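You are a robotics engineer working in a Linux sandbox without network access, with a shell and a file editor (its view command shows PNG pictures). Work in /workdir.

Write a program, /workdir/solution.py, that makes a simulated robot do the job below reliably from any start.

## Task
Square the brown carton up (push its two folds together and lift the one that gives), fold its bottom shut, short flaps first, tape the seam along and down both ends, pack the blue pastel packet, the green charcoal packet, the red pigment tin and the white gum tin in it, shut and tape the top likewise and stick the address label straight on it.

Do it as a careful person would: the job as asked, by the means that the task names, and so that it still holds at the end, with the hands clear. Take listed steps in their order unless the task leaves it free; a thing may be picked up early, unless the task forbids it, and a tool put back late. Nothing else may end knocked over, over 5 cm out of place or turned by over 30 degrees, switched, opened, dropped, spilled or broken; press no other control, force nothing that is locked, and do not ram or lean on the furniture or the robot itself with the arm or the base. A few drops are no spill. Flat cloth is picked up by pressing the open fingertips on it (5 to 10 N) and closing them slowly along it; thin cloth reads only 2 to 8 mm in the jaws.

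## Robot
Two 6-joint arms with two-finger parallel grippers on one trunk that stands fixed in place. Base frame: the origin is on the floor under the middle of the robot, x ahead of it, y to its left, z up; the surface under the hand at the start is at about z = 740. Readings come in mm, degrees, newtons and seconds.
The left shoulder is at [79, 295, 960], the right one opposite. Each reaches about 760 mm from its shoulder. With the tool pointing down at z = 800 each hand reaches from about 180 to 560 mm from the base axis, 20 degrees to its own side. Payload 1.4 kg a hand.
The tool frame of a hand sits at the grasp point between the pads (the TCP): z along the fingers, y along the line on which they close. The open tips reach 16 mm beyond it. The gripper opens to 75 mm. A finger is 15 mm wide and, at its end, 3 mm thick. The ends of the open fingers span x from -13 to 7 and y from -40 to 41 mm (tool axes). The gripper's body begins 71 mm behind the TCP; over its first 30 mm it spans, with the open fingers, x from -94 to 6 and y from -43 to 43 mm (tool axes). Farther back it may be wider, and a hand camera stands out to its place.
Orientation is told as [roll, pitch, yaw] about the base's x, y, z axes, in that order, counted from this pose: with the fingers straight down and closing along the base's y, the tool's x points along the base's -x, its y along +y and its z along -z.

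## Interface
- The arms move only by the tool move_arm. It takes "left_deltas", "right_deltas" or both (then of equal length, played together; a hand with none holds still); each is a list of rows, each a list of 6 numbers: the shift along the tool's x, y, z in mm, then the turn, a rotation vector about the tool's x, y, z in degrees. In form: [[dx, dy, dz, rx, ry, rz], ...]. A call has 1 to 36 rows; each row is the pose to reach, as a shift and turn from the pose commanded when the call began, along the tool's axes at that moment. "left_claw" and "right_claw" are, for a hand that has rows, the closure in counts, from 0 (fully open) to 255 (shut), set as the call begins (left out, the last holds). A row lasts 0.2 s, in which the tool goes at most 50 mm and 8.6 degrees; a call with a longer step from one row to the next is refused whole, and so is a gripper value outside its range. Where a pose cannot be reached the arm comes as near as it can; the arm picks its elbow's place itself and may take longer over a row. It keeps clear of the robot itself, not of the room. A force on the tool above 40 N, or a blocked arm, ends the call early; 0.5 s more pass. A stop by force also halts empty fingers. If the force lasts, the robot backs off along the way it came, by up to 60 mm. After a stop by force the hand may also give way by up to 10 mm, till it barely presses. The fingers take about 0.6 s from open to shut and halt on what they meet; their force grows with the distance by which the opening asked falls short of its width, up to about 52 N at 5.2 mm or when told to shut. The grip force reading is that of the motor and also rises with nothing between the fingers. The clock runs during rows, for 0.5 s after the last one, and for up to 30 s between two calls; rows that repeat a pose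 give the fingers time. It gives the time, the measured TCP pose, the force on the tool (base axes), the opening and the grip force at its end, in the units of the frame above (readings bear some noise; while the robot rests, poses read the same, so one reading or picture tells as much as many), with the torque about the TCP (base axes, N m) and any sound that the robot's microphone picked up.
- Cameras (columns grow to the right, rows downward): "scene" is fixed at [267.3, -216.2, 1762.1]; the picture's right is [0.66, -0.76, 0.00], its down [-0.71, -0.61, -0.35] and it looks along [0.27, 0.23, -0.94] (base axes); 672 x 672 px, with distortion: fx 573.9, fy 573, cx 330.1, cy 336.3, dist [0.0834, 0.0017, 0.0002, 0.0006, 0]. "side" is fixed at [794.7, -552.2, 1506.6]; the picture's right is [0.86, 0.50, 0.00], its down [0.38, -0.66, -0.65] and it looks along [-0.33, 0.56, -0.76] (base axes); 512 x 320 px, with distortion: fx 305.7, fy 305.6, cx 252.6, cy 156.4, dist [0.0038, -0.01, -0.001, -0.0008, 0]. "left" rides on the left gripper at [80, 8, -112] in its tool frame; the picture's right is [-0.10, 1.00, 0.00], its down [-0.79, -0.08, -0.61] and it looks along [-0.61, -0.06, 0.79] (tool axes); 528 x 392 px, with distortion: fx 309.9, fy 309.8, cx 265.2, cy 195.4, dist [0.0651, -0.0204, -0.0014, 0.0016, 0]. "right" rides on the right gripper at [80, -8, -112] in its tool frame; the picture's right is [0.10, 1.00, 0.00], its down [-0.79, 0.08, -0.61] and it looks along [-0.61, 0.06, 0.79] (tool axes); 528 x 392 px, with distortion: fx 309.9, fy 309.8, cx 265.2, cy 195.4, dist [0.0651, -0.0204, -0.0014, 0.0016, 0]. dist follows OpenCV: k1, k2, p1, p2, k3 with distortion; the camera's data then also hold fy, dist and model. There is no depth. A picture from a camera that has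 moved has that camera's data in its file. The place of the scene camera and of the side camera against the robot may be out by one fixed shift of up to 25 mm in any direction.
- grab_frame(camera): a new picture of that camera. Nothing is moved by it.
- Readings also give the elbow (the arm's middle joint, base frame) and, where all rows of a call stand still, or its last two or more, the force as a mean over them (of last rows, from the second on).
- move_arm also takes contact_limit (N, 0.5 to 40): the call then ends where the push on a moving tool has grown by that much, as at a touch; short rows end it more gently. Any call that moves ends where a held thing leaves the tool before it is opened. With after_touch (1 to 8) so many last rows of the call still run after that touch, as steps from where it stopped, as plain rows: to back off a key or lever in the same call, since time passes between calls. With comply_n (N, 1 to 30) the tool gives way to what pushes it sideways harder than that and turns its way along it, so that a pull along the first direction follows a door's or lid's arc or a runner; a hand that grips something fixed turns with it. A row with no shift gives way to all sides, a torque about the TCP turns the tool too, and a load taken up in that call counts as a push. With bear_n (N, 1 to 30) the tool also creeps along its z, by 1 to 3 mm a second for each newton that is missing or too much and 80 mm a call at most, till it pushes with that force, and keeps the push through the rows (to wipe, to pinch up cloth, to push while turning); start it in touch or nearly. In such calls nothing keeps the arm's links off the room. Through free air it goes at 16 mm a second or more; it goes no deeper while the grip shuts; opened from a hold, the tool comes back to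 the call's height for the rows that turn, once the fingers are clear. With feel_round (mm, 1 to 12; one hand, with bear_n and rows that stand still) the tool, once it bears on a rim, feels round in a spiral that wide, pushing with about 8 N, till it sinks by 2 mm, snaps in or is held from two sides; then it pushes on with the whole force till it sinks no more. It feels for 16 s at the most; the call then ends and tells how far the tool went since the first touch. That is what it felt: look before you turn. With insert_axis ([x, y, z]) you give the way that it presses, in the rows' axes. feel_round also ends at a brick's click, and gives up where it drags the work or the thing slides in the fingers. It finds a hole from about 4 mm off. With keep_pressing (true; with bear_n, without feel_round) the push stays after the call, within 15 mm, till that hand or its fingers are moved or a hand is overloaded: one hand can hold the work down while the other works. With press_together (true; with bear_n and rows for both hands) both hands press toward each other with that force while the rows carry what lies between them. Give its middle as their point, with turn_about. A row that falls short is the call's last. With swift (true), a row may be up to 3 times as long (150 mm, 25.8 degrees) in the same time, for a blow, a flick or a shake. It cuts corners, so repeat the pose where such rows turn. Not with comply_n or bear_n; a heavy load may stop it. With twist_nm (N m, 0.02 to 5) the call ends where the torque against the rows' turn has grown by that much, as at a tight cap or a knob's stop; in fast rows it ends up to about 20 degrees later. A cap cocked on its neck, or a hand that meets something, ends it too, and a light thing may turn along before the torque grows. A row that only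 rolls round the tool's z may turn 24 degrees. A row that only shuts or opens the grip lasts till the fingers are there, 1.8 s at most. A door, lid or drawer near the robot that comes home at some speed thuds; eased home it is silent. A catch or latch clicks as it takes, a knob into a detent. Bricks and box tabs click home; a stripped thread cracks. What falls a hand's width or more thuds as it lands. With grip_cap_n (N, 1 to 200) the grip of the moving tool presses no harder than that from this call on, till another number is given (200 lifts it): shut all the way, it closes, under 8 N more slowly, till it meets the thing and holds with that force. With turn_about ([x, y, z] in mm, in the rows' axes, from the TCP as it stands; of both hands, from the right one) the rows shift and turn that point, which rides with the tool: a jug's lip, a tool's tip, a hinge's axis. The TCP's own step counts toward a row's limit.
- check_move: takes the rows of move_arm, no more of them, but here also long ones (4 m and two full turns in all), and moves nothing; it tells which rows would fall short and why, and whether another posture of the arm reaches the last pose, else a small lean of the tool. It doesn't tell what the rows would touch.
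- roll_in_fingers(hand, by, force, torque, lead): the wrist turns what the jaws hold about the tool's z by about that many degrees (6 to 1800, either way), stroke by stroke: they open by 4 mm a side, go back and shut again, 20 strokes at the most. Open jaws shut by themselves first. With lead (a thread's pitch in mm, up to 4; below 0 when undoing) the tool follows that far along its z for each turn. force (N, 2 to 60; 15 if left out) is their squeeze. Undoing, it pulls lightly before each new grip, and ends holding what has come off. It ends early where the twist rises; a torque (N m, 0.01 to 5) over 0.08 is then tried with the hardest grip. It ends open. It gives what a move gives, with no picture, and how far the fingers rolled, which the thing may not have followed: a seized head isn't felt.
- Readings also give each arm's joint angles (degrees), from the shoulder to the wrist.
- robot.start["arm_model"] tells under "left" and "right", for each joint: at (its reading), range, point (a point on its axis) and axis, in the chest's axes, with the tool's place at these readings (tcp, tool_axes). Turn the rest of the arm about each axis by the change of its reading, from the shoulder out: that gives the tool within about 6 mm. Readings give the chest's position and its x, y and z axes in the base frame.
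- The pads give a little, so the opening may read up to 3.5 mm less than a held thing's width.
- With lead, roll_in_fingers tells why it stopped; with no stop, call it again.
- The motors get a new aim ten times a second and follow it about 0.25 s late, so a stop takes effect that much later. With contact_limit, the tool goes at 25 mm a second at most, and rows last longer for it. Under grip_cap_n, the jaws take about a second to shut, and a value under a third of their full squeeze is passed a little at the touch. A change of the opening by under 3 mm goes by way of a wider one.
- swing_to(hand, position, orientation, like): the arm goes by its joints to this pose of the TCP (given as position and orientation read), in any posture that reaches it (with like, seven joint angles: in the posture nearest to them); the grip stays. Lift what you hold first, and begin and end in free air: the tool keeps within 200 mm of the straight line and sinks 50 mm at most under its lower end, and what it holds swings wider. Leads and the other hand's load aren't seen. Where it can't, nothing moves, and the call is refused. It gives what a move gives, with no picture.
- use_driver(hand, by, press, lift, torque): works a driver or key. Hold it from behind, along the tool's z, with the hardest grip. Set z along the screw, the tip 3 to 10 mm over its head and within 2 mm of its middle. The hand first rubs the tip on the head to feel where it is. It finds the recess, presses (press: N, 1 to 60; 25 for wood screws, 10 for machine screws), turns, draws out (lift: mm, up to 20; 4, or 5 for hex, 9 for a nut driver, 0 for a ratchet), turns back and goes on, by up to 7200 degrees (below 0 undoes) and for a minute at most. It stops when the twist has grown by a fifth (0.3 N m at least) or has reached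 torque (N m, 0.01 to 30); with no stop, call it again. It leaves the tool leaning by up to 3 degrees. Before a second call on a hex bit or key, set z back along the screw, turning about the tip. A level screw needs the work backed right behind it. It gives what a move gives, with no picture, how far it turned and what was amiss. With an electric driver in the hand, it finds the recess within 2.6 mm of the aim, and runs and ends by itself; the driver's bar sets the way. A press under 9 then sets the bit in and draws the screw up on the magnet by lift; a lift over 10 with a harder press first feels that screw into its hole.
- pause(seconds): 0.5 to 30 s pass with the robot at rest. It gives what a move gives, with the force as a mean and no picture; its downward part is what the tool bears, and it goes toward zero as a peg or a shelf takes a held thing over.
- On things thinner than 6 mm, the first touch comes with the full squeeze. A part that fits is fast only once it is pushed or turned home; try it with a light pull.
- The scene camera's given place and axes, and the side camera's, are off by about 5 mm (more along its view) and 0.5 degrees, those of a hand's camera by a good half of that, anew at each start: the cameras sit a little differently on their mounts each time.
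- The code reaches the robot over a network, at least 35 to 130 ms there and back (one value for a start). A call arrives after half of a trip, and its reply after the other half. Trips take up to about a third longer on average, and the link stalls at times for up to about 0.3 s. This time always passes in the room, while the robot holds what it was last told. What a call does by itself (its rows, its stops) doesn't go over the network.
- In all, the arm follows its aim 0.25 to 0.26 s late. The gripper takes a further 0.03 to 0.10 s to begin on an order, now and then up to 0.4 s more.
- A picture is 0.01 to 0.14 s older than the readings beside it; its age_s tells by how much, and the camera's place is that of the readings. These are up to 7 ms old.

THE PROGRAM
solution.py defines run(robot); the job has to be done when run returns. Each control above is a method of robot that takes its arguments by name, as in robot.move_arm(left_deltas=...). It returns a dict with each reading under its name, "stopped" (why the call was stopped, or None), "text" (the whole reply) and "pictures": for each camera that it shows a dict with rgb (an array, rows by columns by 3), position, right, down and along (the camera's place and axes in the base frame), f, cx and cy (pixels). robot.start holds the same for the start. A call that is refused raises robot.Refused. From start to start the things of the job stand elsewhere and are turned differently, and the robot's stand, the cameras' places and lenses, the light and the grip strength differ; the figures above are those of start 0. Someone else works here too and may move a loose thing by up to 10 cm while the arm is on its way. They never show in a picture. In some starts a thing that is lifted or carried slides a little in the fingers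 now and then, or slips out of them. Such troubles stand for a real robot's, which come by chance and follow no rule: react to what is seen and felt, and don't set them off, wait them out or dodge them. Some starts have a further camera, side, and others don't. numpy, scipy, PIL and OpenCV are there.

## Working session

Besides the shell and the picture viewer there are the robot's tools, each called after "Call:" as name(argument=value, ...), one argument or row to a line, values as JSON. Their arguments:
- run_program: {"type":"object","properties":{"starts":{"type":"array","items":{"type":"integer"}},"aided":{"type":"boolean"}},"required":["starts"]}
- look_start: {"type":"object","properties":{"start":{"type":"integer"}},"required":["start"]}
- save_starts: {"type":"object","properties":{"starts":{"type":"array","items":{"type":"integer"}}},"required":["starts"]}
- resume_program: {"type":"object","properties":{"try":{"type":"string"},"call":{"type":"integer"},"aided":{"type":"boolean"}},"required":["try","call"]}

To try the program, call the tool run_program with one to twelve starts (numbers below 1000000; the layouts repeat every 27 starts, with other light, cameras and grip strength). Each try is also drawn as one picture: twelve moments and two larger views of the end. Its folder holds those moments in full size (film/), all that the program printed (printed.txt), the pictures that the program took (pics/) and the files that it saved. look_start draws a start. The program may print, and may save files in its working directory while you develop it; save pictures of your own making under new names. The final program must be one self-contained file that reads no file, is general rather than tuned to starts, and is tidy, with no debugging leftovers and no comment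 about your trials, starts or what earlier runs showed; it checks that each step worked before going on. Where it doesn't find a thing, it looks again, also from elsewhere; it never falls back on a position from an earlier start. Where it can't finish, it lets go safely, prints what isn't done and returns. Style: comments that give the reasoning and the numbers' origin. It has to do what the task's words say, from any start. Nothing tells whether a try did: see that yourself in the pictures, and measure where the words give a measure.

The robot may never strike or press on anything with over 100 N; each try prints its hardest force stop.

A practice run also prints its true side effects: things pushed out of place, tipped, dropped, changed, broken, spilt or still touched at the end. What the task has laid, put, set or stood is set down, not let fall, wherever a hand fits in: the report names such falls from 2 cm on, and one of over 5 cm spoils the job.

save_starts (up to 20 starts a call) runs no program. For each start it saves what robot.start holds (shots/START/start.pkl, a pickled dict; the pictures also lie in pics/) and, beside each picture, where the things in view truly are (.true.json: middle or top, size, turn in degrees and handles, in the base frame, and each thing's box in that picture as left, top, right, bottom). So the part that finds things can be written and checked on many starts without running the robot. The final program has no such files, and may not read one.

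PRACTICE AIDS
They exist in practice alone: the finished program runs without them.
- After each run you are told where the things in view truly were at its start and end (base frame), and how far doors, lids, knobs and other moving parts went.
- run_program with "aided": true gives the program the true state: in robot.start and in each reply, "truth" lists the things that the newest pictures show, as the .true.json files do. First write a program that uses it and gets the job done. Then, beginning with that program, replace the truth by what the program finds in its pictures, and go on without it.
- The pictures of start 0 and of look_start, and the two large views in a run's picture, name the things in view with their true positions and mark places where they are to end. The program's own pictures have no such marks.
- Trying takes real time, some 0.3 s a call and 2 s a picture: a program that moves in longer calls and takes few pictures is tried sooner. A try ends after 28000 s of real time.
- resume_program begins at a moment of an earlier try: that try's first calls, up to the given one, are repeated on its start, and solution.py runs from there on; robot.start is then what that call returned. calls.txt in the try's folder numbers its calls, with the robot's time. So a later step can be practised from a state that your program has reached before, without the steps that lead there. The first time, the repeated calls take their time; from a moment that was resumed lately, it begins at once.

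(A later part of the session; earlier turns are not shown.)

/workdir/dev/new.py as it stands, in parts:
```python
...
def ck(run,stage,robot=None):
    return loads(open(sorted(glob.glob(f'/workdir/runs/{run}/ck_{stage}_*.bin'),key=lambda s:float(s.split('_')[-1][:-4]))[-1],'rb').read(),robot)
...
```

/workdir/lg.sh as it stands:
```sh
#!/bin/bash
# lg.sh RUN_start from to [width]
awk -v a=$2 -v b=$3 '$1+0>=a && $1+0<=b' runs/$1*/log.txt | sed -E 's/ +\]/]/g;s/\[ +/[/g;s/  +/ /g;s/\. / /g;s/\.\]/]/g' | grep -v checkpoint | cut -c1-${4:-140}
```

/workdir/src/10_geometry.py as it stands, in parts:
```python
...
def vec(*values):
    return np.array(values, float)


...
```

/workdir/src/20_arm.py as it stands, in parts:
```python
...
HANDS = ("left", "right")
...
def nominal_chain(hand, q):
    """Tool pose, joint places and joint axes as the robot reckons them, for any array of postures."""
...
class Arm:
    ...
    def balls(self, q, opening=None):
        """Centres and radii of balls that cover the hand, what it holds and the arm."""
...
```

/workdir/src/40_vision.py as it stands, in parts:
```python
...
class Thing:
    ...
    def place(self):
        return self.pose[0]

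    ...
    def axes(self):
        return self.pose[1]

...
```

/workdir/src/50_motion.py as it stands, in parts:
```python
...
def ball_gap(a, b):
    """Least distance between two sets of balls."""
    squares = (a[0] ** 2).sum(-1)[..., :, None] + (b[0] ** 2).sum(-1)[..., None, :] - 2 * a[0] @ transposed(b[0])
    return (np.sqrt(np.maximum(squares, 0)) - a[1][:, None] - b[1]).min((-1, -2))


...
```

```bash
cd /workdir && tail -16 runs/057_start7/calls.txt | cut -c1-220
```

```text
99 172.7 s grab_frame
100 172.8 s grab_frame
101 176.2 s move_arm
102 176.2 s grab_frame
103 176.4 s grab_frame
104 178.2 s move_arm
105 180.0 s move_arm
106 181.0 s move_arm
107 182.0 s move_arm
108 183.8 s move_arm
109 185.9 s move_arm
110 186.9 s move_arm
111 188.3 s move_arm
112 189.7 s move_arm
113 191.9 s move_arm
114 194.9 s move_arm
```

```bash
cd /workdir && cat src/85_gun.py src/87_taping.py
```

```text
# ---------------------------------------------------------------- handling the tape gun

# The gun's weight and its centre of gravity, and balls that cover its handle, roll and nose.
GUN_LOAD = 3.9, vec(-130, 48, 0)
GUN_BALLS = vec(*[(x, 33.5, 0, 19) for x in (-280, -250, -220)],
                *[(-107 + 36 * c, 60.5 + 36 * s, z, 20) for c, s in zip(*cs(np.arange(0, 360, 45))) for z in (-8, 8)],
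                *[(x, y, z, 15) for x, y in ((0, 0), (-25, 15), (-50, 10)) for z in (-14, 14)])
HANDLE, GUN_JAWS = 21, 62
# Poses of the fingertips on the handle, as near to the roll as they fit.  The wrist can only hold the gun nose down
# with the camera toward the nose; where the gun is kept, it can mostly only take it the other way round.
TAPING_GRASP = vec(-190, 33.5, -18.5), about(1, -8) @ np.diag([1.0, -1, -1])
SHIFTING_GRASPS = [(vec(-200 - max(0, 22 - lean), 33.5, -18), about(1, -lean) @ DOWN) for lean in range(0, 56, 5)]


def holding_gun(arm, grasp):
    """The arm with the gun in its fingers; from now on its goals are those of the roller."""
    place, axes = inverse(grasp)
    own = place + TIP, axes
    arm.point, arm.opening = own[0], HANDLE
    arm.load = GUN_LOAD[0], carried(own, GUN_LOAD[1])[0]
    arm.held = np.c_[carried(own, GUN_BALLS[:, :3]), GUN_BALLS[:, 3]]
    return arm


def gun_ease(scene, poses, grasp):
    """How well the empty right hand comes down to a grasp of the gun, lying at each of the poses."""
    places, axes = chained(poses, grasp)
    return np.min([ease(scene.body.arms["right"], places + up * Z, axes, scene.room("gun"), GUN_JAWS) for up in (0, 70)], 0)


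def take_gun(scene, grasp):
    body = scene.body
    place, axes = chained(scene.things["gun"].pose, grasp)
    body.travel({"right": Goal(place + 70 * Z, axes)}, scene.room(), {"right": GUN_JAWS})
    place, axes = scene.hover("gun", "right", grasp, 70)
    body.move({"right": Goal(place + 45 * Z, axes)}, rows=2)
    body.settle("right")
    body.move({"right": Goal(place)}, step=9)
    body.grip("right", 0, rows=5, grip_cap_n=200)
    gun = scene.things.pop("gun")
    scene.gun_home, scene.in_hand["right"] = scene.gun_home or gun.pose, Held("gun", gun, grasp, HANDLE)
    holding_gun(body.arms["right"], grasp)
    body.move({"right": Goal(gun.place + 14 * Z)}, step=5)
    scene.check_hold("right")


def put_gun(scene, pose):
    """Lower the gun from just above a pose on the table, and let it go."""
    body, axes = scene.body, pose[1] @ scene.in_hand["right"].grasp[1]
    body.move({"right": Goal(pose[0] + 14 * Z, axes)}, step=12)
    body.settle("right")
    body.move({"right": Goal(pose[0], axes)}, step=5)
    scene.check_hold("right")
    body.arms["right"].empty()
    body.move({"right": body.aim("right")}, rows=3)
    body.grip("right", GUN_JAWS)
    scene.things[scene.in_hand.pop("right").name] = Thing(gun_parts, pose)
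    body.move({"right": Goal(body.aim("right").place + 70 * Z)}, step=14)
    scene.confirm("gun", "right")


def put_gun_back(scene):
    """Lay the gun down again where it was taken from."""
    _, gun, grasp, _ = scene.in_hand["right"]
    scene.body.travel({"left": ASIDE, "right": Goal(gun.place + 70 * Z, gun.axes @ grasp[1])}, scene.room())
    put_gun(scene, gun.pose)


def shift_gun(scene, poses, merit):
    """Move the gun, barely clear of the table, to the best of the poses that one grasp serves."""
    here = scene.things["gun"].pose
    scores = [merit + gun_ease(scene, poses, grasp) + gun_ease(scene, (here[0][None], here[1][None]), grasp)
              for grasp in SHIFTING_GRASPS]
    g, k = best_of(scores, "move the gun")
    grasp, pose = SHIFTING_GRASPS[g], (poses[0][k], poses[1][k])
    take_gun(scene, grasp)
    scene.body.carry_low("right", Goal(pose[0], pose[1] @ grasp[1]), scene.room("gun"))
    put_gun(scene, pose)


def ready_gun(scene):
    """Lay the gun beside the carton's way, turned so that it can be taken for taping."""
    middles, axes = on_table(*grid(np.arange(240, 600, 12.0), np.arange(-660, -300, 12.0), np.arange(0, 100, 6.0)))
    poses = middles - axes @ GUN_LOAD[1] + GUN_HEIGHT * Z, axes
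    centres, radii = carried(poses, GUN_BALLS[:, :3]), GUN_BALLS[:, 3]
    from_things = (free_plan([corners_of(part) for part in scene.parts("gun")])(centres) - radii).min(-1)
    from_zones = (free_plan(carton_zones(scene))(centres) - radii).min(-1)
    # The handle may stick out over the table's edge.
    spare = np.min([(from_things - 20) / 20, (from_zones - 30) / 90, (middles[:, 0] - scene.edges[0] - 60) / 30], 0)
    able = np.flatnonzero(spare > 0)
    merit = 2 * spare[able].clip(max=1) + 2 * gun_ease(scene, (poses[0][able], axes[able]), TAPING_GRASP)
    merit -= norm(poses[0][able] - scene.things["gun"].place) / 400
    best = np.argsort(-merit)[:300]
    shift_gun(scene, (poses[0][able[best]], axes[able[best]]), merit[best])


def fetch_gun(scene):
    """Take the gun in the grasp for taping, and lift it."""
    for _ in range(3):
        place, axes = scene.things["gun"].pose
        if gun_ease(scene, (place[None], axes[None]), TAPING_GRASP)[0] > -0.7:
            take_gun(scene, TAPING_GRASP)
            return scene.body.move({"right": Goal(scene.in_hand["right"].thing.place + 70 * Z)}, step=12)
        ready_gun(scene)
    raise GiveUp("the gun could not be laid ready")


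def held_gun_parts(pads, slip):
    """The gun in the taping grasp with the TCP at a pose, after it has slid and turned between the pads."""
    pose = chained(stepped(pads, slip), inverse(chained(TAPING_GRASP, (-TIP, np.eye(3)))))
    return gun_parts(pose, ()) + gun_underside_parts(pose, ())


def true_grasp(scene):
    """How the gun sits in the fingers, as the left camera shows it: its weight may have turned it between the pads."""
    arm, views = scene.body.arms["right"], []
    pads = arm.chain(scene.body.q("right"))[:2]
    gun = Thing(held_gun_parts, pads, np.zeros(6))
    points = carried(gun.parts()[0].pose, vec((10, 0, 0), (-50, 0, 0), (-107, 110, 0), (-160, 40, 0), (-220, 33, 0)))
    for count in range(5):
        views.append(scene.look("left", points, distances=(260, 400), unlike=views))
        if count:
            found = scene.eyes.fit(gun, views, np.r_[np.zeros(6), 6, 2, 4, 2, 8, 1.5])
            if found.share > 0.5:
                return chained(inverse(found.parts()[0].pose), chained(pads, (TIP, np.eye(3))))
    raise GiveUp("the gun was not seen in the fingers")


# ---------------------------------------------------------------- taping

NOSE_DOWN = np.array([-Z, X, -Y]).T
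# The roller's way round the carton: its place along the seam and over the carton's middle, the lean of the gun's
# handle toward the left end, and its push along the seam and up.  It has a radius of 12 mm and lays the tape where it
# presses with over 3 N.  The arm is too soft to follow an edge, so each push fades out toward a place just round it.
RollerKey = namedtuple("RollerKey", "along height lean push lift")
FIRST_HALF = [RollerKey(*key) for key in ((160, 10, -20, 0, 0), (141, 3, -20, 0, 0), (135.5, 2, -20, -5, 0),
                                          (135.5, 42, -15, -5, 0), (117, 69, -10, 0, 0), (113, 66, -8, 0, -6.5),
                                          (-20, 66, 0, 0, -6.5))]
SECOND_HALF = [RollerKey(*key) for key in ((-60, 66, 22, 0, -6), (-92, 66, 46, 0, -5.5), (-141, 36, 50, 0, 0),
                                           (-135.5, 32, 50, 4.5, 0), (-135.5, 2, 50, 4.5, -1))]
# Tipped back up, the gun brings its blade on to the tape.
CUT, CLEAR = RollerKey(-135.5, 2, 28, 3, 0), RollerKey(-165, 10, 42, 0, 0)
# Where the left fingertips hold the flaps down: astride the seam, and then on the far flap alone.
ON_SEAM, HOLDING_PUSH = vec(-80, 0, HEIGHT / 2 + BOARD), 12


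def roller_goal(pose, key, grasp):
    """The right hand's goal for a key of the roller's way, with the carton at a pose."""
    place, axes = chained(pose, (vec(key.along, 0, key.height), about(1, -key.lean) @ NOSE_DOWN @ grasp[1]))
    return Goal(place, axes, pose[1] @ vec(key.push, 0, key.lift))


def seam_holds(pose):
    return [chained(pose, (ON_SEAM, about(1, -lean) @ DOWN)) for lean in (36, 30, 42, 24, 50)]


def choose_taping_spot(scene, lower):
    """Where the right hand can lead the gun along the whole seam while the left one holds the carton."""
    x, y, yaw = grid(np.arange(370, 540, 10.0), np.arange(-170, 20, 15.0), np.arange(-62, -25, 4.0))
    spots, arms = on_table(x, y, yaw), scene.body.arms
    poses, others = standing(spots, 90, lower, (90, 90)).pose, scene.parts("carton", "gun", *GOODS)
    gunner, room = holding_gun(copy(arms["right"]), TAPING_GRASP), Room(others, Room.CLOSE_GUARD)
    rolling = np.min([ease(gunner, *roller_goal(poses, key, TAPING_GRASP)[:2], room, HANDLE)
                      for key in (*FIRST_HALF[::2], *SECOND_HALF[1::3], CUT, CLEAR)], 0)
    holding = np.max([ease(arms["left"], *hold, Room(others), 75) for hold in seam_holds(poses)], 0)
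    outline = carried(spots, FOOTPRINT)
    spare = np.minimum(free_plan([corners_of(part) for part in others])(outline).min(-1) - 30,
                       outline[..., 0].min(-1) - scene.edges[0] + 30)
    # Near the middle, both hands also reach the long flaps and the end walls well.
    liking = -((x - 420) / 130) ** 2 - ((y + 70) / 80) ** 2 - ((yaw + 40) / 22) ** 2
    k = best_of(2 * rolling + holding + np.minimum(spare, 0) / 8 + liking, "tape the carton")
    return spots[0][k], spots[1][k]


def side_hold(scene, grasp):
    """The goal at which the shut left fingertips press on the far flap, well clear of the gun's further way."""
    left, right, pose = *scene.body.arms.values(), scene.things["carton"].pose
    gunners = [right.balls(right.joints(*roller_goal(pose, key, grasp)[:2])[0]) for key in (FIRST_HALF[-1], *SECOND_HALF, CUT)]
    (axes, liking), alongs = cone(-Z, 76, 4000), np.arange(-90, 40, 30)
    places = carried(pose, vec(*[(along, 65, ON_SEAM[2]) for along in alongs]))
    # Held down near its middle, the carton is the least apt to turn.
    scores = np.array([ease(left, place, axes, scene.room(), touching=True) + liking / 2 - abs(along) / 150
                       for place, along in zip(places, alongs)])
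    for place, score in zip(places, scores):
        able = np.isfinite(score)
        down, over = (left.balls(left.joints(place + up * Z, axes[able])[0], 0) for up in (0, 25))
        gaps = np.min([ball_gap(over, gunners[0]), *[ball_gap(down, gunner) for gunner in gunners]], 0)
        score[able] += np.where(gaps > 8, np.minimum(gaps / 12, 3), -np.inf)
    i, k = best_of(scores, "hold the carton beside the gun")
    return Goal(places[i], axes[k], -15 * Z)


def tape_seam(scene):
    """Run tape up the right end, along the seam and down the left end, and cut it."""
    body, arm = scene.body, scene.body.arms["right"]
    fetch_gun(scene)

    def roller(*keys):
        return [roller_goal(scene.things["carton"].pose, key, grasp) for key in keys]

    def roll(keys):
        for key in keys:
            body.move({"right": roller(key)}, step=8, rows=4)
            if not key.push and not key.lift:
                body.settle("right", within=4)

    grasp = TAPING_GRASP
    body.travel({"right": roller(RollerKey(170, 130, -10, 0, 0))[0]}, scene.room())
    scene.check_hold("right")
    grasp = true_grasp(scene)
    scene.in_hand["right"] = scene.in_hand["right"]._replace(grasp=grasp)
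    holding_gun(arm, grasp)
    carton = see_carton(scene, hands=("left", "left"))

    holds = seam_holds(carton.pose)
    place, axes = holds[best_of([ease(body.arms["left"], place[None], axes[None], scene.room("carton"), 75)[0]
                                 for place, axes in holds], "hold the seam")[0]]
    body.travel({"left": Goal(place + 80 * Z, axes)}, scene.room(), {"left": 75})
    body.settle("left")
    body.move({"left": [Goal(place + 42 * Z), Goal(place + 20 * Z, None, -5 * Z), Goal(place, None, -HOLDING_PUSH * Z)]}, rows=3)
    scene.things["carton"] = folded(carton, LONG, 90)

    body.move({"right": roller(RollerKey(175, 60, -15, 0, 0), FIRST_HALF[0])}, step=15)
    body.settle("right")
    body.heard.clear()
    roll(FIRST_HALF[1:])

    hold = side_hold(scene, grasp)
    body.move({"left": [Goal(place + 5 * Z), Goal(place + 40 * Z)]}, rows=2)
    body.grip("left", 0)
    body.travel({"left": Goal(hold.place + 25 * Z, hold.axes)}, scene.room())
    body.move({"left": [Goal(hold.place + 4 * Z), hold]}, rows=3)
    roll(SECOND_HALF)
    for lean in (CUT.lean, CUT.lean - 10, CUT.lean - 20):
        if "snap" not in body.heard:
            roll([CUT._replace(lean=lean)])
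    body.move({"right": roller(CLEAR)}, step=10)
    body.move({"left": [Goal(hold.place + 4 * Z), Goal(hold.place + 40 * Z)]}, rows=2)
    put_gun_back(scene)


def tape_shows(scene, hand):
    """Whether tape lies along that hand's half of the seam and down its end: it is more orange than the board beside it."""
    carton, s, views, shares = scene.things["carton"], SIDE[hand], [], []
    top = vec(*[(s * along, 0, HEIGHT / 2 + BOARD) for along in range(5, 116, 10)])
    end = vec(*[(s * (LENGTH / 2 + BOARD), 0, HEIGHT / 2 - down) for down in range(6, 27, 4)])
    scene.step_aside(other(hand))
    for _ in range(3):
        views.append(view := scene.look(hand, carried(carton.pose, np.vstack([top[::5], end])), distances=(220, 360), unlike=views))
        found = scene.eyes.fit(carton, [view], sliding(carton, 4, 2))
        shares = []
        for points in (top, end):
            pixels, depth = view.project(scene.eyes.camera(view), carried(found.pose, points[:, None] + np.outer((-45, -8, 8, 45), Y)))
            warm, seen = tones(view.sample(view.image, pixels)[..., :3])[1], view.shows(pixels, depth).all(1)
            shares.append((warm[:, 1:3].min(1) - warm[:, ::3].mean(1))[seen])
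        log("tape", hand, found.share, *[x.round(2).tolist() for x in shares])
        if all(len(x) > 3 and np.mean(x > 0.1) > 0.7 for x in shares):
            return True
    return False
```

```bash
cd /workdir && ./lg.sh 057_start4 330 660 150 | grep -v '^[0-9.]* fit' | head -40; echo;  ./lg.sh 057_start8 380 660 150 | head -40
```

```text
331.9 > crease
370.7 fold the long bottom flaps | c 419,-57,877 hd -40 up 0,-100,0 bbf=53 fbf=53 ftf=2 lbf=101 lw=88 rbf=100 rw=88
370.7 > ready_gun
370.7 > take_gun
385.8 > put_gun
396.1 > take_gun
445.6 heard rip
447.4 heard rip
449.1 heard rip
454.6 heard rip
481.8 STOP stopped in row 5 (right hand): the arm was blocked; the commanded pose is now the measured one [] [array([19., 56., 0., 55., 60., 49., -23]
481.8 > recover
484.8 heard snap
494.8 > put_gun
505.6 > take_gun
555.9 > recover
568.6 > put_gun
579.1 > take_gun
626.3 > recover
638.5 > put_gun
648.8 > take_gun
659.7 ! take_gun the gun is not in the fingers
659.7 check_hold:1280 < take_gun:1954 < fetch_gun:2012 < tape_seam:2106 < tape_shut:2482 < attempt:2432 < stages:2608 < main:2611 < run:2554

389.2 fit 2 share 0.70 [425.5 -89.8 876.5] -41.0 moved [-2.7 -5.6 0] [87.8 0 0 0 0 49.6 93.3 50.6 103.7]
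389.2 fold the long bottom flaps | c 430,-83,876 hd -41 up 0,-100,0 bbf=53 fbf=51 ftf=2 lbf=104 lw=88 rbf=95 rw=88
389.2 > ready_gun
389.2 > take_gun
394.3 fit 1 share 0.77 [668.3 -615.1 769] 9.8 moved [-1.1 1.9 0] 
404.9 > put_gun
414.7 fit 1 share 0.78 [654 -602.2 769] 24.8 moved [-0.3 0.8 0] 
414.7 > take_gun
420.5 fit 1 share 0.72 [655 -605.2 769] 24.4 moved [0.9 -3 0] 
441.9 fit 2 share 0.60 [605 -244.9 1192.1] 178.0 moved [0 0 0] [-2.9 -0.2 1.3 1.7 -0.6 -1.7]
450.0 fit 2 share 0.67 [426.5 -89.3 876.5] -41.1 moved [1 0.5 0] [87.5 0 0 0 0 49.9 93.5 50.7 113.1]
467.3 heard rip
468.9 heard rip
473.8 heard rip
477.8 heard rip, rip, rip
492.0 heard rip
493.7 heard rip
495.7 STOP None [('right hand out of reach, approached as far as the arm can', 'row 7 (row 7: the arm would meet the other arm; short by 10.0 mm and 1
495.7 heard rip
496.5 STOP None [('right hand out of reach, approached as far as the arm can', 'row 1 (row 1: the arm would meet the other arm; short by 13.0 mm and 4
497.3 STOP None [('right hand out of reach, approached as far as the arm can', 'row 1 (row 1: the arm would meet the other arm; short by 10.0 mm and 4
498.1 STOP None [('right hand out of reach, approached as far as the arm can', 'row 1 (row 1: the arm would meet the other arm; short by 25.0 mm and 5
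498.9 STOP None [('right hand out of reach, approached as far as the arm can', 'row 1 (row 1: the arm would meet the other arm; short by 32.0 mm and 7
499.6 STOP None [('right hand out of reach, approached as far as the arm can', 'row 1 (row 1: the arm would meet the other arm; short by 37.0 mm and 8
500.4 STOP None [('right hand out of reach, approached as far as the arm can', 'row 1 (row 1: the arm would meet the other arm; short by 18.0 mm and 6
502.7 STOP None [('right hand out of reach, approached as far as the arm can', 'row 1 (row 1: the arm would meet the other arm; short by 15.0 mm and 2
503.9 STOP None [('right hand out of reach, approached as far as the arm can', 'row 2 (row 2: the arm would meet the other arm; short by 17.0 mm and 3
503.9 > recover
508.8 heard snap
517.5 > put_gun
527.9 fit 1 share 0.71 [658.9 -615.5 769] 22.2 moved [3.9 -10.3 0] 
527.9 > take_gun
529.3 fit 1 share 0.48 [660.2 -616.2 769] 23.1 moved [1.3 -0.7 0] 
536.9 fit 2 share 0.65 [659.3 -621.7 769] 21.6 moved [-2.7 6.3 0] 
536.9 ! take_gun the gun was no longer in its place
536.9 > recover
543.8 > take_gun
551.0 fit 1 share 0.49 [659.8 -617.7 769] 22.8 moved [0.6 4 0] 
554.8 fit 2 share 0.65 [666.3 -621.4 769] 21.6 moved [-19.7 22.6 0] 
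554.8 ! take_gun the gun was no longer in its place
```

```bash
cd /workdir && grep STOP runs/057_start8/log.txt | sed -E 's/ +/ /g' | cut -c1-420 | head -3; grep STOP runs/057_start4/log.txt | sed -E 's/ +/ /g'| cut -c1-400; ./lg.sh 057_start4 396 660 150 | grep fit | head -20; cat dev/new.py; ls runs/057_start4 runs/057_start4/film
```

```text
495.7 STOP None [('right hand out of reach, approached as far as the arm can', 'row 7 (row 7: the arm would meet the other arm; short by 10.0 mm and 1.0 degrees)')] [array([30., 48., 0., 49., 58., 60., -2.]), array([ 83., -7., 0., 130., -27., 128., -43.])]
496.5 STOP None [('right hand out of reach, approached as far as the arm can', 'row 1 (row 1: the arm would meet the other arm; short by 13.0 mm and 4.0 degrees)')] [array([30., 48., 0., 49., 58., 60., -2.]), array([ 83., -7., 0., 130., -27., 128., -43.])]
497.3 STOP None [('right hand out of reach, approached as far as the arm can', 'row 1 (row 1: the arm would meet the other arm; short by 10.0 mm and 4.0 degrees)')] [array([30., 48., 0., 49., 58., 60., -2.]), array([ 83., -7., 0., 130., -27., 128., -43.])]
481.8 STOP stopped in row 5 (right hand): the arm was blocked; the commanded pose is now the measured one [] [array([ 19., 56., 0., 55., 60., 49., -23.]), array([ 68., -13., 0., 132., -22., 122., -26.])]
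396.1 fit 1 share 0.83 [579.5 -574.1 769] 35.5 moved [2.1 0.3 0] 
402.1 fit 1 share 0.75 [578.7 -576.2 769] 35.3 moved [-0.9 -2.1 0] 
426.3 fit 2 share 0.59 [616.1 -217 1190.8] 178.4 moved [0 0 0] [-1.6 0.5 -1.3 2.2 -0.2 -1.3]
432.5 fit 2 share 0.70 [434 -64.3 876.5] -40.6 moved [-0.2 1 0] [87.7 0 0 0 0 50.6 98 52.4 101.3]
505.6 fit 1 share 0.78 [582.6 -577.2 769] 33.2 moved [4 -1 0] 
507.1 fit 1 share 0.66 [584.4 -574.5 769] 33.3 moved [1.7 2.7 0] 
532.5 fit 2 share 0.59 [624 -188.9 1170.4] 163.7 moved [0 0 0] [7.4 0.3 -4.2 1.4 0.5 -2]
537.4 fit 2 share 0.00 [434 -64.3 876.5] -40.6 moved [0 0 0] [87.7 0 0 0 0 90 98 90 101.3]
541.0 fit 3 share 0.00 [434 -64.3 876.5] -40.6 moved [0 0 0] [87.7 0 0 0 0 90 98 90 101.3]
549.4 fit 4 share 0.00 [434 -64.3 876.5] -40.6 moved [0 0 0] [87.7 0 0 0 0 90 98 90 101.3]
552.5 fit 5 share 0.00 [434 -64.3 876.5] -40.6 moved [0 0 0] [87.7 0 0 0 0 90 98 90 101.3]
555.9 fit 6 share 0.00 [434 -64.3 876.5] -40.6 moved [0 0 0] [87.7 0 0 0 0 90 98 90 101.3]
579.1 fit 1 share 0.77 [585.4 -578.5 769] 31.6 moved [1 -4 0] 
580.5 fit 1 share 0.65 [584.2 -577.1 769] 31.3 moved [-1.2 1.4 0] 
604.9 fit 2 share 0.54 [622 -198.4 1166.1] 166.2 moved [0 0 0] [-25.4 0.6 -3.1 1.4 2.1 -0.1]
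611.0 fit 2 share 0.00 [434 -64.3 876.5] -40.6 moved [0 0 0] [87.7 0 0 0 0 90 98 90 101.3]
616.6 fit 3 share 0.00 [434 -64.3 876.5] -40.6 moved [0 0 0] [87.7 0 0 0 0 90 98 90 101.3]
620.1 fit 4 share 0.00 [434 -64.3 876.5] -40.6 moved [0 0 0] [87.7 0 0 0 0 90 98 90 101.3]
623.4 fit 5 share 0.00 [434 -64.3 876.5] -40.6 moved [0 0 0] [87.7 0 0 0 0 90 98 90 101.3]
626.3 fit 6 share 0.00 [434 -64.3 876.5] -40.6 moved [0 0 0] [87.7 0 0 0 0 90 98 90 101.3]
import glob,pickle,json,time,sys,os
RESUME={}; NOLOG=1
for f_ in sorted(glob.glob('/workdir/src/*.py'))+['/workdir/dev/harness.py']: exec(compile(open(f_).read(),f_,'exec'))
np.set_printoptions(precision=2,suppress=True,linewidth=170)
def log(*a): print(*a)
def cam_of(p):
    U,_,V=np.linalg.svd(np.array([p['right'],p['down'],p['along']]).T); return np.array(p['position'],float),U@V
def draw(view,m,scale=1):
    im=np.ascontiguousarray(view.rgb[...,::-1]).copy(); im[~view.free]=im[~view.free]*.6+np.array([60,0,0])
    im=cv2.resize(im,None,fx=scale,fy=scale,interpolation=cv2.INTER_CUBIC)
    if m is not None:
        for p,v in zip(*m.points): cv2.circle(im,tuple(((p+.5)*scale-.5).round().astype(int)),1,(0,255,0) if v>.4 else (0,0,255),-1)
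        cv2.putText(im,'%.2f'%m.share,(5,20),0,.6,(0,255,255),2)
    return im
def sheet(ims,cols,name='v/a.png',w=None):
    if w: ims=[cv2.resize(i,(w,int(w*i.shape[0]/i.shape[1])),interpolation=cv2.INTER_AREA) for i in ims]
    ims=ims+[0*ims[0]]*(-len(ims)%cols); cv2.imwrite('/workdir/'+name,np.vstack([np.hstack(ims[i:i+cols]) for i in range(0,len(ims),cols)]))
def ori(o): return Rotation.from_euler('xyz',o,degrees=True).as_matrix()@DOWN
def load36(k,arms):
    d=pickle.load(open(f'/workdir/runs/036_start{k}/data.pkl','rb'))
    V=[View(e['pic'],arms[e['h']],np.array(e['r'][e['h']+'_joint angles'])[JOINTS],75) for e in d['D']]
    return V,{t['name']:t for e in [d['start']]+[e['g'] for e in d['D']] for t in e['truth']}
def ck(run,stage,robot=None):
    return loads(open(sorted(glob.glob(f'/workdir/runs/{run}/ck_{stage}_*.bin'),key=lambda s:float(s.split('_')[-1][:-4]))[-1],'rb').read(),robot)
def saved(run): return loads(open(f'/workdir/runs/{run}/views.bin','rb').read())
class Fake:
    """ideal robot without a world, for trying the planning"""
    Refused=RuntimeError
    def __init__(s,k=0,start=None):
        s.start=start or pickle.load(open(f'/workdir/shots/{k}/start.pkl','rb')); s.r=dict(s.start,stopped=None); s.t=0
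        s.cmd={h:np.array(s.start[h+'_joint angles'])[JOINTS] for h in HANDS}; s.trace=[]
    def move_arm(s,**k):
        for h in HANDS:
            if h+'_deltas' in k:
                rows=np.array(k[h+'_deltas']); n=len(rows); c=nominal_chain(h,s.cmd[h]); P=stepped((c.place,c.axes),rows)
                s.cmd[h]=q=nominal_joints(h,P[0][-1],P[1][-1])[0]; s.r[h+'_joint angles']=np.insert(q,2,0)
            if h+'_claw' in k: s.r[h+'_opening']=75*(1-k[h+'_claw']/255)
        s.t+=.2*n+.6; return dict(s.r)
    def pause(s,seconds): s.t+=seconds; return dict(s.r)
    def grab_frame(s,camera): return s.start
def crop(v,cam,c,r,S=420,m=None):
    px,d=v.project(cam,np.array(c,float)); h=r*v.focal[0]/d
    M=np.array([[S/2/h,0,S/2-px[0]*S/2/h],[0,S/2/h,S/2-px[1]*S/2/h]])
    im=cv2.warpAffine(np.ascontiguousarray(v.rgb[...,::-1]),M,(S,S),flags=cv2.INTER_CUBIC)
    if m is not None:
        for p,w in zip(*m.points): cv2.circle(im,tuple((M[:,:2]@p+M[:,2]).round().astype(int)),2,(0,255,0) if w>.4 else (255,0,255),-1)
        cv2.putText(im,'%.2f'%m.share,(5,20),0,.6,(0,255,255),2)
    return im
def load37(k):
    V,T=saved(f'037_start{k}'); arms={h:Arm(h) for h in HANDS}; E=Eyes(arms)
    arms['left'].errors,arms['right'].errors,E.cov=pickle.load(open(f'/workdir/dev/cal{k}.pkl','rb')); return V,T,E
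runs/057_start4:
calls.txt
ck_00_66.40.bin
ck_01_179.00.bin
ck_02_242.10.bin
ck_03_267.00.bin
ck_04_306.30.bin
ck_05_370.70.bin
film
film.png
log.txt
pics
printed.txt
solution.py
views.bin

runs/057_start4/film:
00_0s.png
01_42s.png
02_66s.png
03_105s.png
04_132s.png
05_179s.png
06_224s.png
07_301s.png
08_367s.png
09_487s.png
10_570s.png
11_660s.png
```

View /workdir/runs/057_start4/film/09_487s.png

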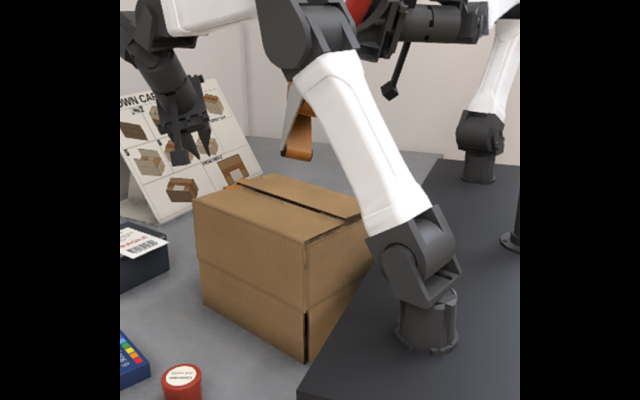

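```bash
cd /workdir && awk '$2>432 && $2<490' runs/057_start4/calls.txt | tr '\n' ';' | sed 's/ s move_arm//g'; echo; for s in 0 4 8; do grep -E "long bottom|long top" runs/057_start$s/log.txt | cut -c1-100; done; grep -E 'tape|TAPE|heard' runs/057_start0/log.txt | cut -c1-200
```

```text
232 432.5;233 432.6 s grab_frame;234 436.5;235 438.9;236 441.6;237 442.7;238 444.2;239 445.6;240 447.4;241 449.1;242 450.5;243 454.6;244 457.0;245 461.8;246 465.7;247 467.6;248 469.2;249 470.8;250 473.1;251 474.3;252 475.6;253 476.8;254 478.2;255 479.7;256 481.8;257 483.4;258 484.8;259 487.2;
347.8 fold the long bottom flaps | c 428,-55,876 hd -41 up 0,-100,0 bbf=53 fbf=53 ftf=2 lbf=98 lw=88
926.2 fold the long top flaps | c 484,-52,792 hd -41 up 0,100,0 btf=51 fbf=90 ftf=53 lbf=90 ltf=98 l
370.7 fold the long bottom flaps | c 419,-57,877 hd -40 up 0,-100,0 bbf=53 fbf=53 ftf=2 lbf=101 lw=8
389.2 fold the long bottom flaps | c 430,-83,876 hd -41 up 0,-100,0 bbf=53 fbf=51 ftf=2 lbf=104 lw=8
425.7 heard rip
427.5 heard rip
432.4 heard rip
436.4 heard rip, rip, rip
450.7 heard rip
452.2 heard rip
454.4 heard rip
459.1 heard rip
460.7 heard snap
498.6 tape left 0.5760200876155613 [0.56, 0.56, 0.57, 0.6, 0.63, 0.65, 0.61] [0.55, 0.56, 0.53, 0.54, 0.54, 0.53]
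507.4 tape right 0.5313659363284603 [0.54, 0.54, 0.53, 0.54, 0.53, 0.55, 0.53, 0.53, 0.54, 0.53, 0.55] []
510.4 tape right 0.472540805550724 [0.66, 0.63, 0.61, 0.6, 0.58, 0.58, 0.57, 0.54, 0.55, 0.62] [0.72, 0.63, 0.57, 0.58, 0.58, 0.57]
510.4 tape the bottom | c 430,-54,876 hd -41 up 0,-100,0 bbf=90 fbf=90 lbf=98 lw=88 rbf=100 rw=88
971.4 heard rip
973.2 heard rip
974.9 heard rip
983.5 heard rip, rip, rip
996.6 heard rip
998.1 heard rip
1006.0 heard rip
1007.5 heard snap, rip, snap
1046.2 tape left 0.5006482402704254 [0.61, 0.62, 0.61, 0.6, 0.59, 0.62, 0.62, 0.63, 0.62] []
1049.4 tape left 0.7436672626785393 [0.48, 0.46, 0.46, 0.47, 0.44, 0.43, 0.44, 0.42, 0.37, 0.3, 0.26] [0.39, 0.4, 0.38, 0.36, 0.35, 0.32]
1057.8 tape right 0.6273290168562454 [0.62, 0.62, 0.62, 0.6, 0.58, 0.57, 0.57, 0.57, 0.55, 0.59, 0.58, 0.6] [0.61, 0.61, 0.6]
1061.2 tape right 0.6209345434789079 [-0.19, -0.15, -0.1, -0.01, 0.08, 0.19, 0.28, 0.36, 0.42, 0.48, 0.51, 0.56] []
1063.3 tape right 0.6028413067791569 [0.57, 0.56, 0.55, 0.54, 0.54, 0.54, 0.54, 0.52, 0.54, 0.54, 0.53, 0.54] [0.6, 0.68, 0.71, 0.67, 0.33, -0.09]
1063.3 tape the top | c 484,-53,792 hd -41 up 0,100,0 bbf=90 btf=90 fbf=90 ftf=90 ltf=98 lw=88 rtf=100 rw=88
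```

```bash
cd /workdir && cat > dev/h1.py <<'E'
exec(open('/workdir/dev/new.py').read())
def seg(a,b,c,d):
    t=np.linspace(0,1,40)[:,None]; return cdist(a+t*(b-a),c+t*(d-c)).min()
def show(ql,qr):
    P={}
    for h,q in zip(HANDS,(ql,qr)):
        c=nominal_chain(h,np.array(q,float)); p=c.points
        P[h]={'upper':(p[1],p[2]),'fore':(p[2],p[3]),'wrist':(p[3],p[4]),'motor':(p[4],c.place+c.axes@vec(-44,0,-81)),'finger':(c.place+c.axes@vec(-44,0,-81),c.place),'cam':(c.place+c.axes@vec(0,0,-120),c.place+c.axes@vec(82,0,-120))}
        print(h,p[1:5].round(),c.place.round())
    for a,A in P['left'].items(): print('%7s'%a,' '.join('%s %4.0f'%(b,seg(*A,*B)) for b,B in P['right'].items()))
    s=ck('057_start8','05'); arms=s.body.arms
    print('balls',ball_gap(arms['left'].balls(np.array(ql,float),0),arms['right'].balls(np.array(qr,float),21)))
show([30,48,49,58,60,-2],[83,-7,130,-27,128,-43])
E
python dev/h1.py; grep -h "meet" runs/0[3-5]*/log.txt | sed -E 's/ +/ /g' | sed -E "s/.*\(row [0-9]+: //" | cut -c1-200 | sort | uniq | head -30
```

```text
left [[  77.  290.  960.]
 [ 247.  192. 1137.]
 [ 464.   67. 1166.]
 [ 491.   51. 1099.]] [469. -31. 949.]
right [[  62. -280.  960.]
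 [  59. -312. 1222.]
 [  88.  -76. 1139.]
 [  97.   -3. 1131.]] [ 235.   90. 1087.]
  upper upper  524 fore  312 wrist  245 motor  162 finger  114 cam  213
   fore upper  519 fore  312 wrist  246 motor  163 finger  109 cam  214
  wrist upper  547 fore  404 wrist  376 motor  310 finger  244 cam  319
  motor upper  520 fore  425 wrist  400 motor  335 finger  260 cam  311
 finger upper  477 fore  426 wrist  411 motor  357 finger  283 cam  295
    cam upper  496 fore  372 wrist  337 motor  269 finger  182 cam  245
balls 69.11401226246237
the arm would meet the other arm; short by 10.0 mm and 1.0 degrees)')] [array([30., 48., 0., 49., 58., 60., -2.]), array([ 83., -7., 0., 130., -27., 128., -43.])]
the arm would meet the other arm; short by 10.0 mm and 4.0 degrees)')] [array([30., 48., 0., 49., 58., 60., -2.]), array([ 83., -7., 0., 130., -27., 128., -43.])]
the arm would meet the other arm; short by 13.0 mm and 2.0 degrees)')] [array([ 72., 30., 0., 64., 81., 138., -6.]), array([ 19., 32., 0., 49., 81., 65., 107.])]
the arm would meet the other arm; short by 13.0 mm and 4.0 degrees)')] [array([30., 48., 0., 49., 58., 60., -2.]), array([ 83., -7., 0., 130., -27., 128., -43.])]
the arm would meet the other arm; short by 14.0 mm and 1.0 degrees)')] [array([ 72., 30., 0., 64., 81., 138., -6.]), array([ 19., 32., 0., 50., 81., 64., 106.])]
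the arm would meet the other arm; short by 15.0 mm and 2.0 degrees)')] [array([30., 55., 0., 27., 73., 61., -3.]), array([ 83., -7., 0., 130., -27., 128., -43.])]
the arm would meet the other arm; short by 17.0 mm and 3.0 degrees)')] [array([27., 51., 0., 31., 71., 63., -2.]), array([ 82., -8., 0., 127., -27., 127., -42.])]
the arm would meet the other arm; short by 18.0 mm and 6.0 degrees)')] [array([30., 48., 0., 49., 58., 60., -2.]), array([ 83., -7., 0., 130., -27., 128., -43.])]
the arm would meet the other arm; short by 25.0 mm and 5.0 degrees)')] [array([30., 48., 0., 49., 58., 60., -2.]), array([ 83., -7., 0., 130., -27., 128., -43.])]
the arm would meet the other arm; short by 32.0 mm and 7.0 degrees)')] [array([30., 48., 0., 49., 58., 60., -2.]), array([ 83., -7., 0., 130., -27., 128., -43.])]
the arm would meet the other arm; short by 37.0 mm and 8.0 degrees)')] [array([30., 48., 0., 49., 58., 60., -2.]), array([ 83., -7., 0., 130., -27., 128., -43.])]
the arm would meet the robot's body; short by 5.0 mm and 2.0 degrees)")] [array([ 5., 25., 0., 117., 29., 14., -96.]), array([ 13., 2., 0., 152., 3., 53., -9.])]
```

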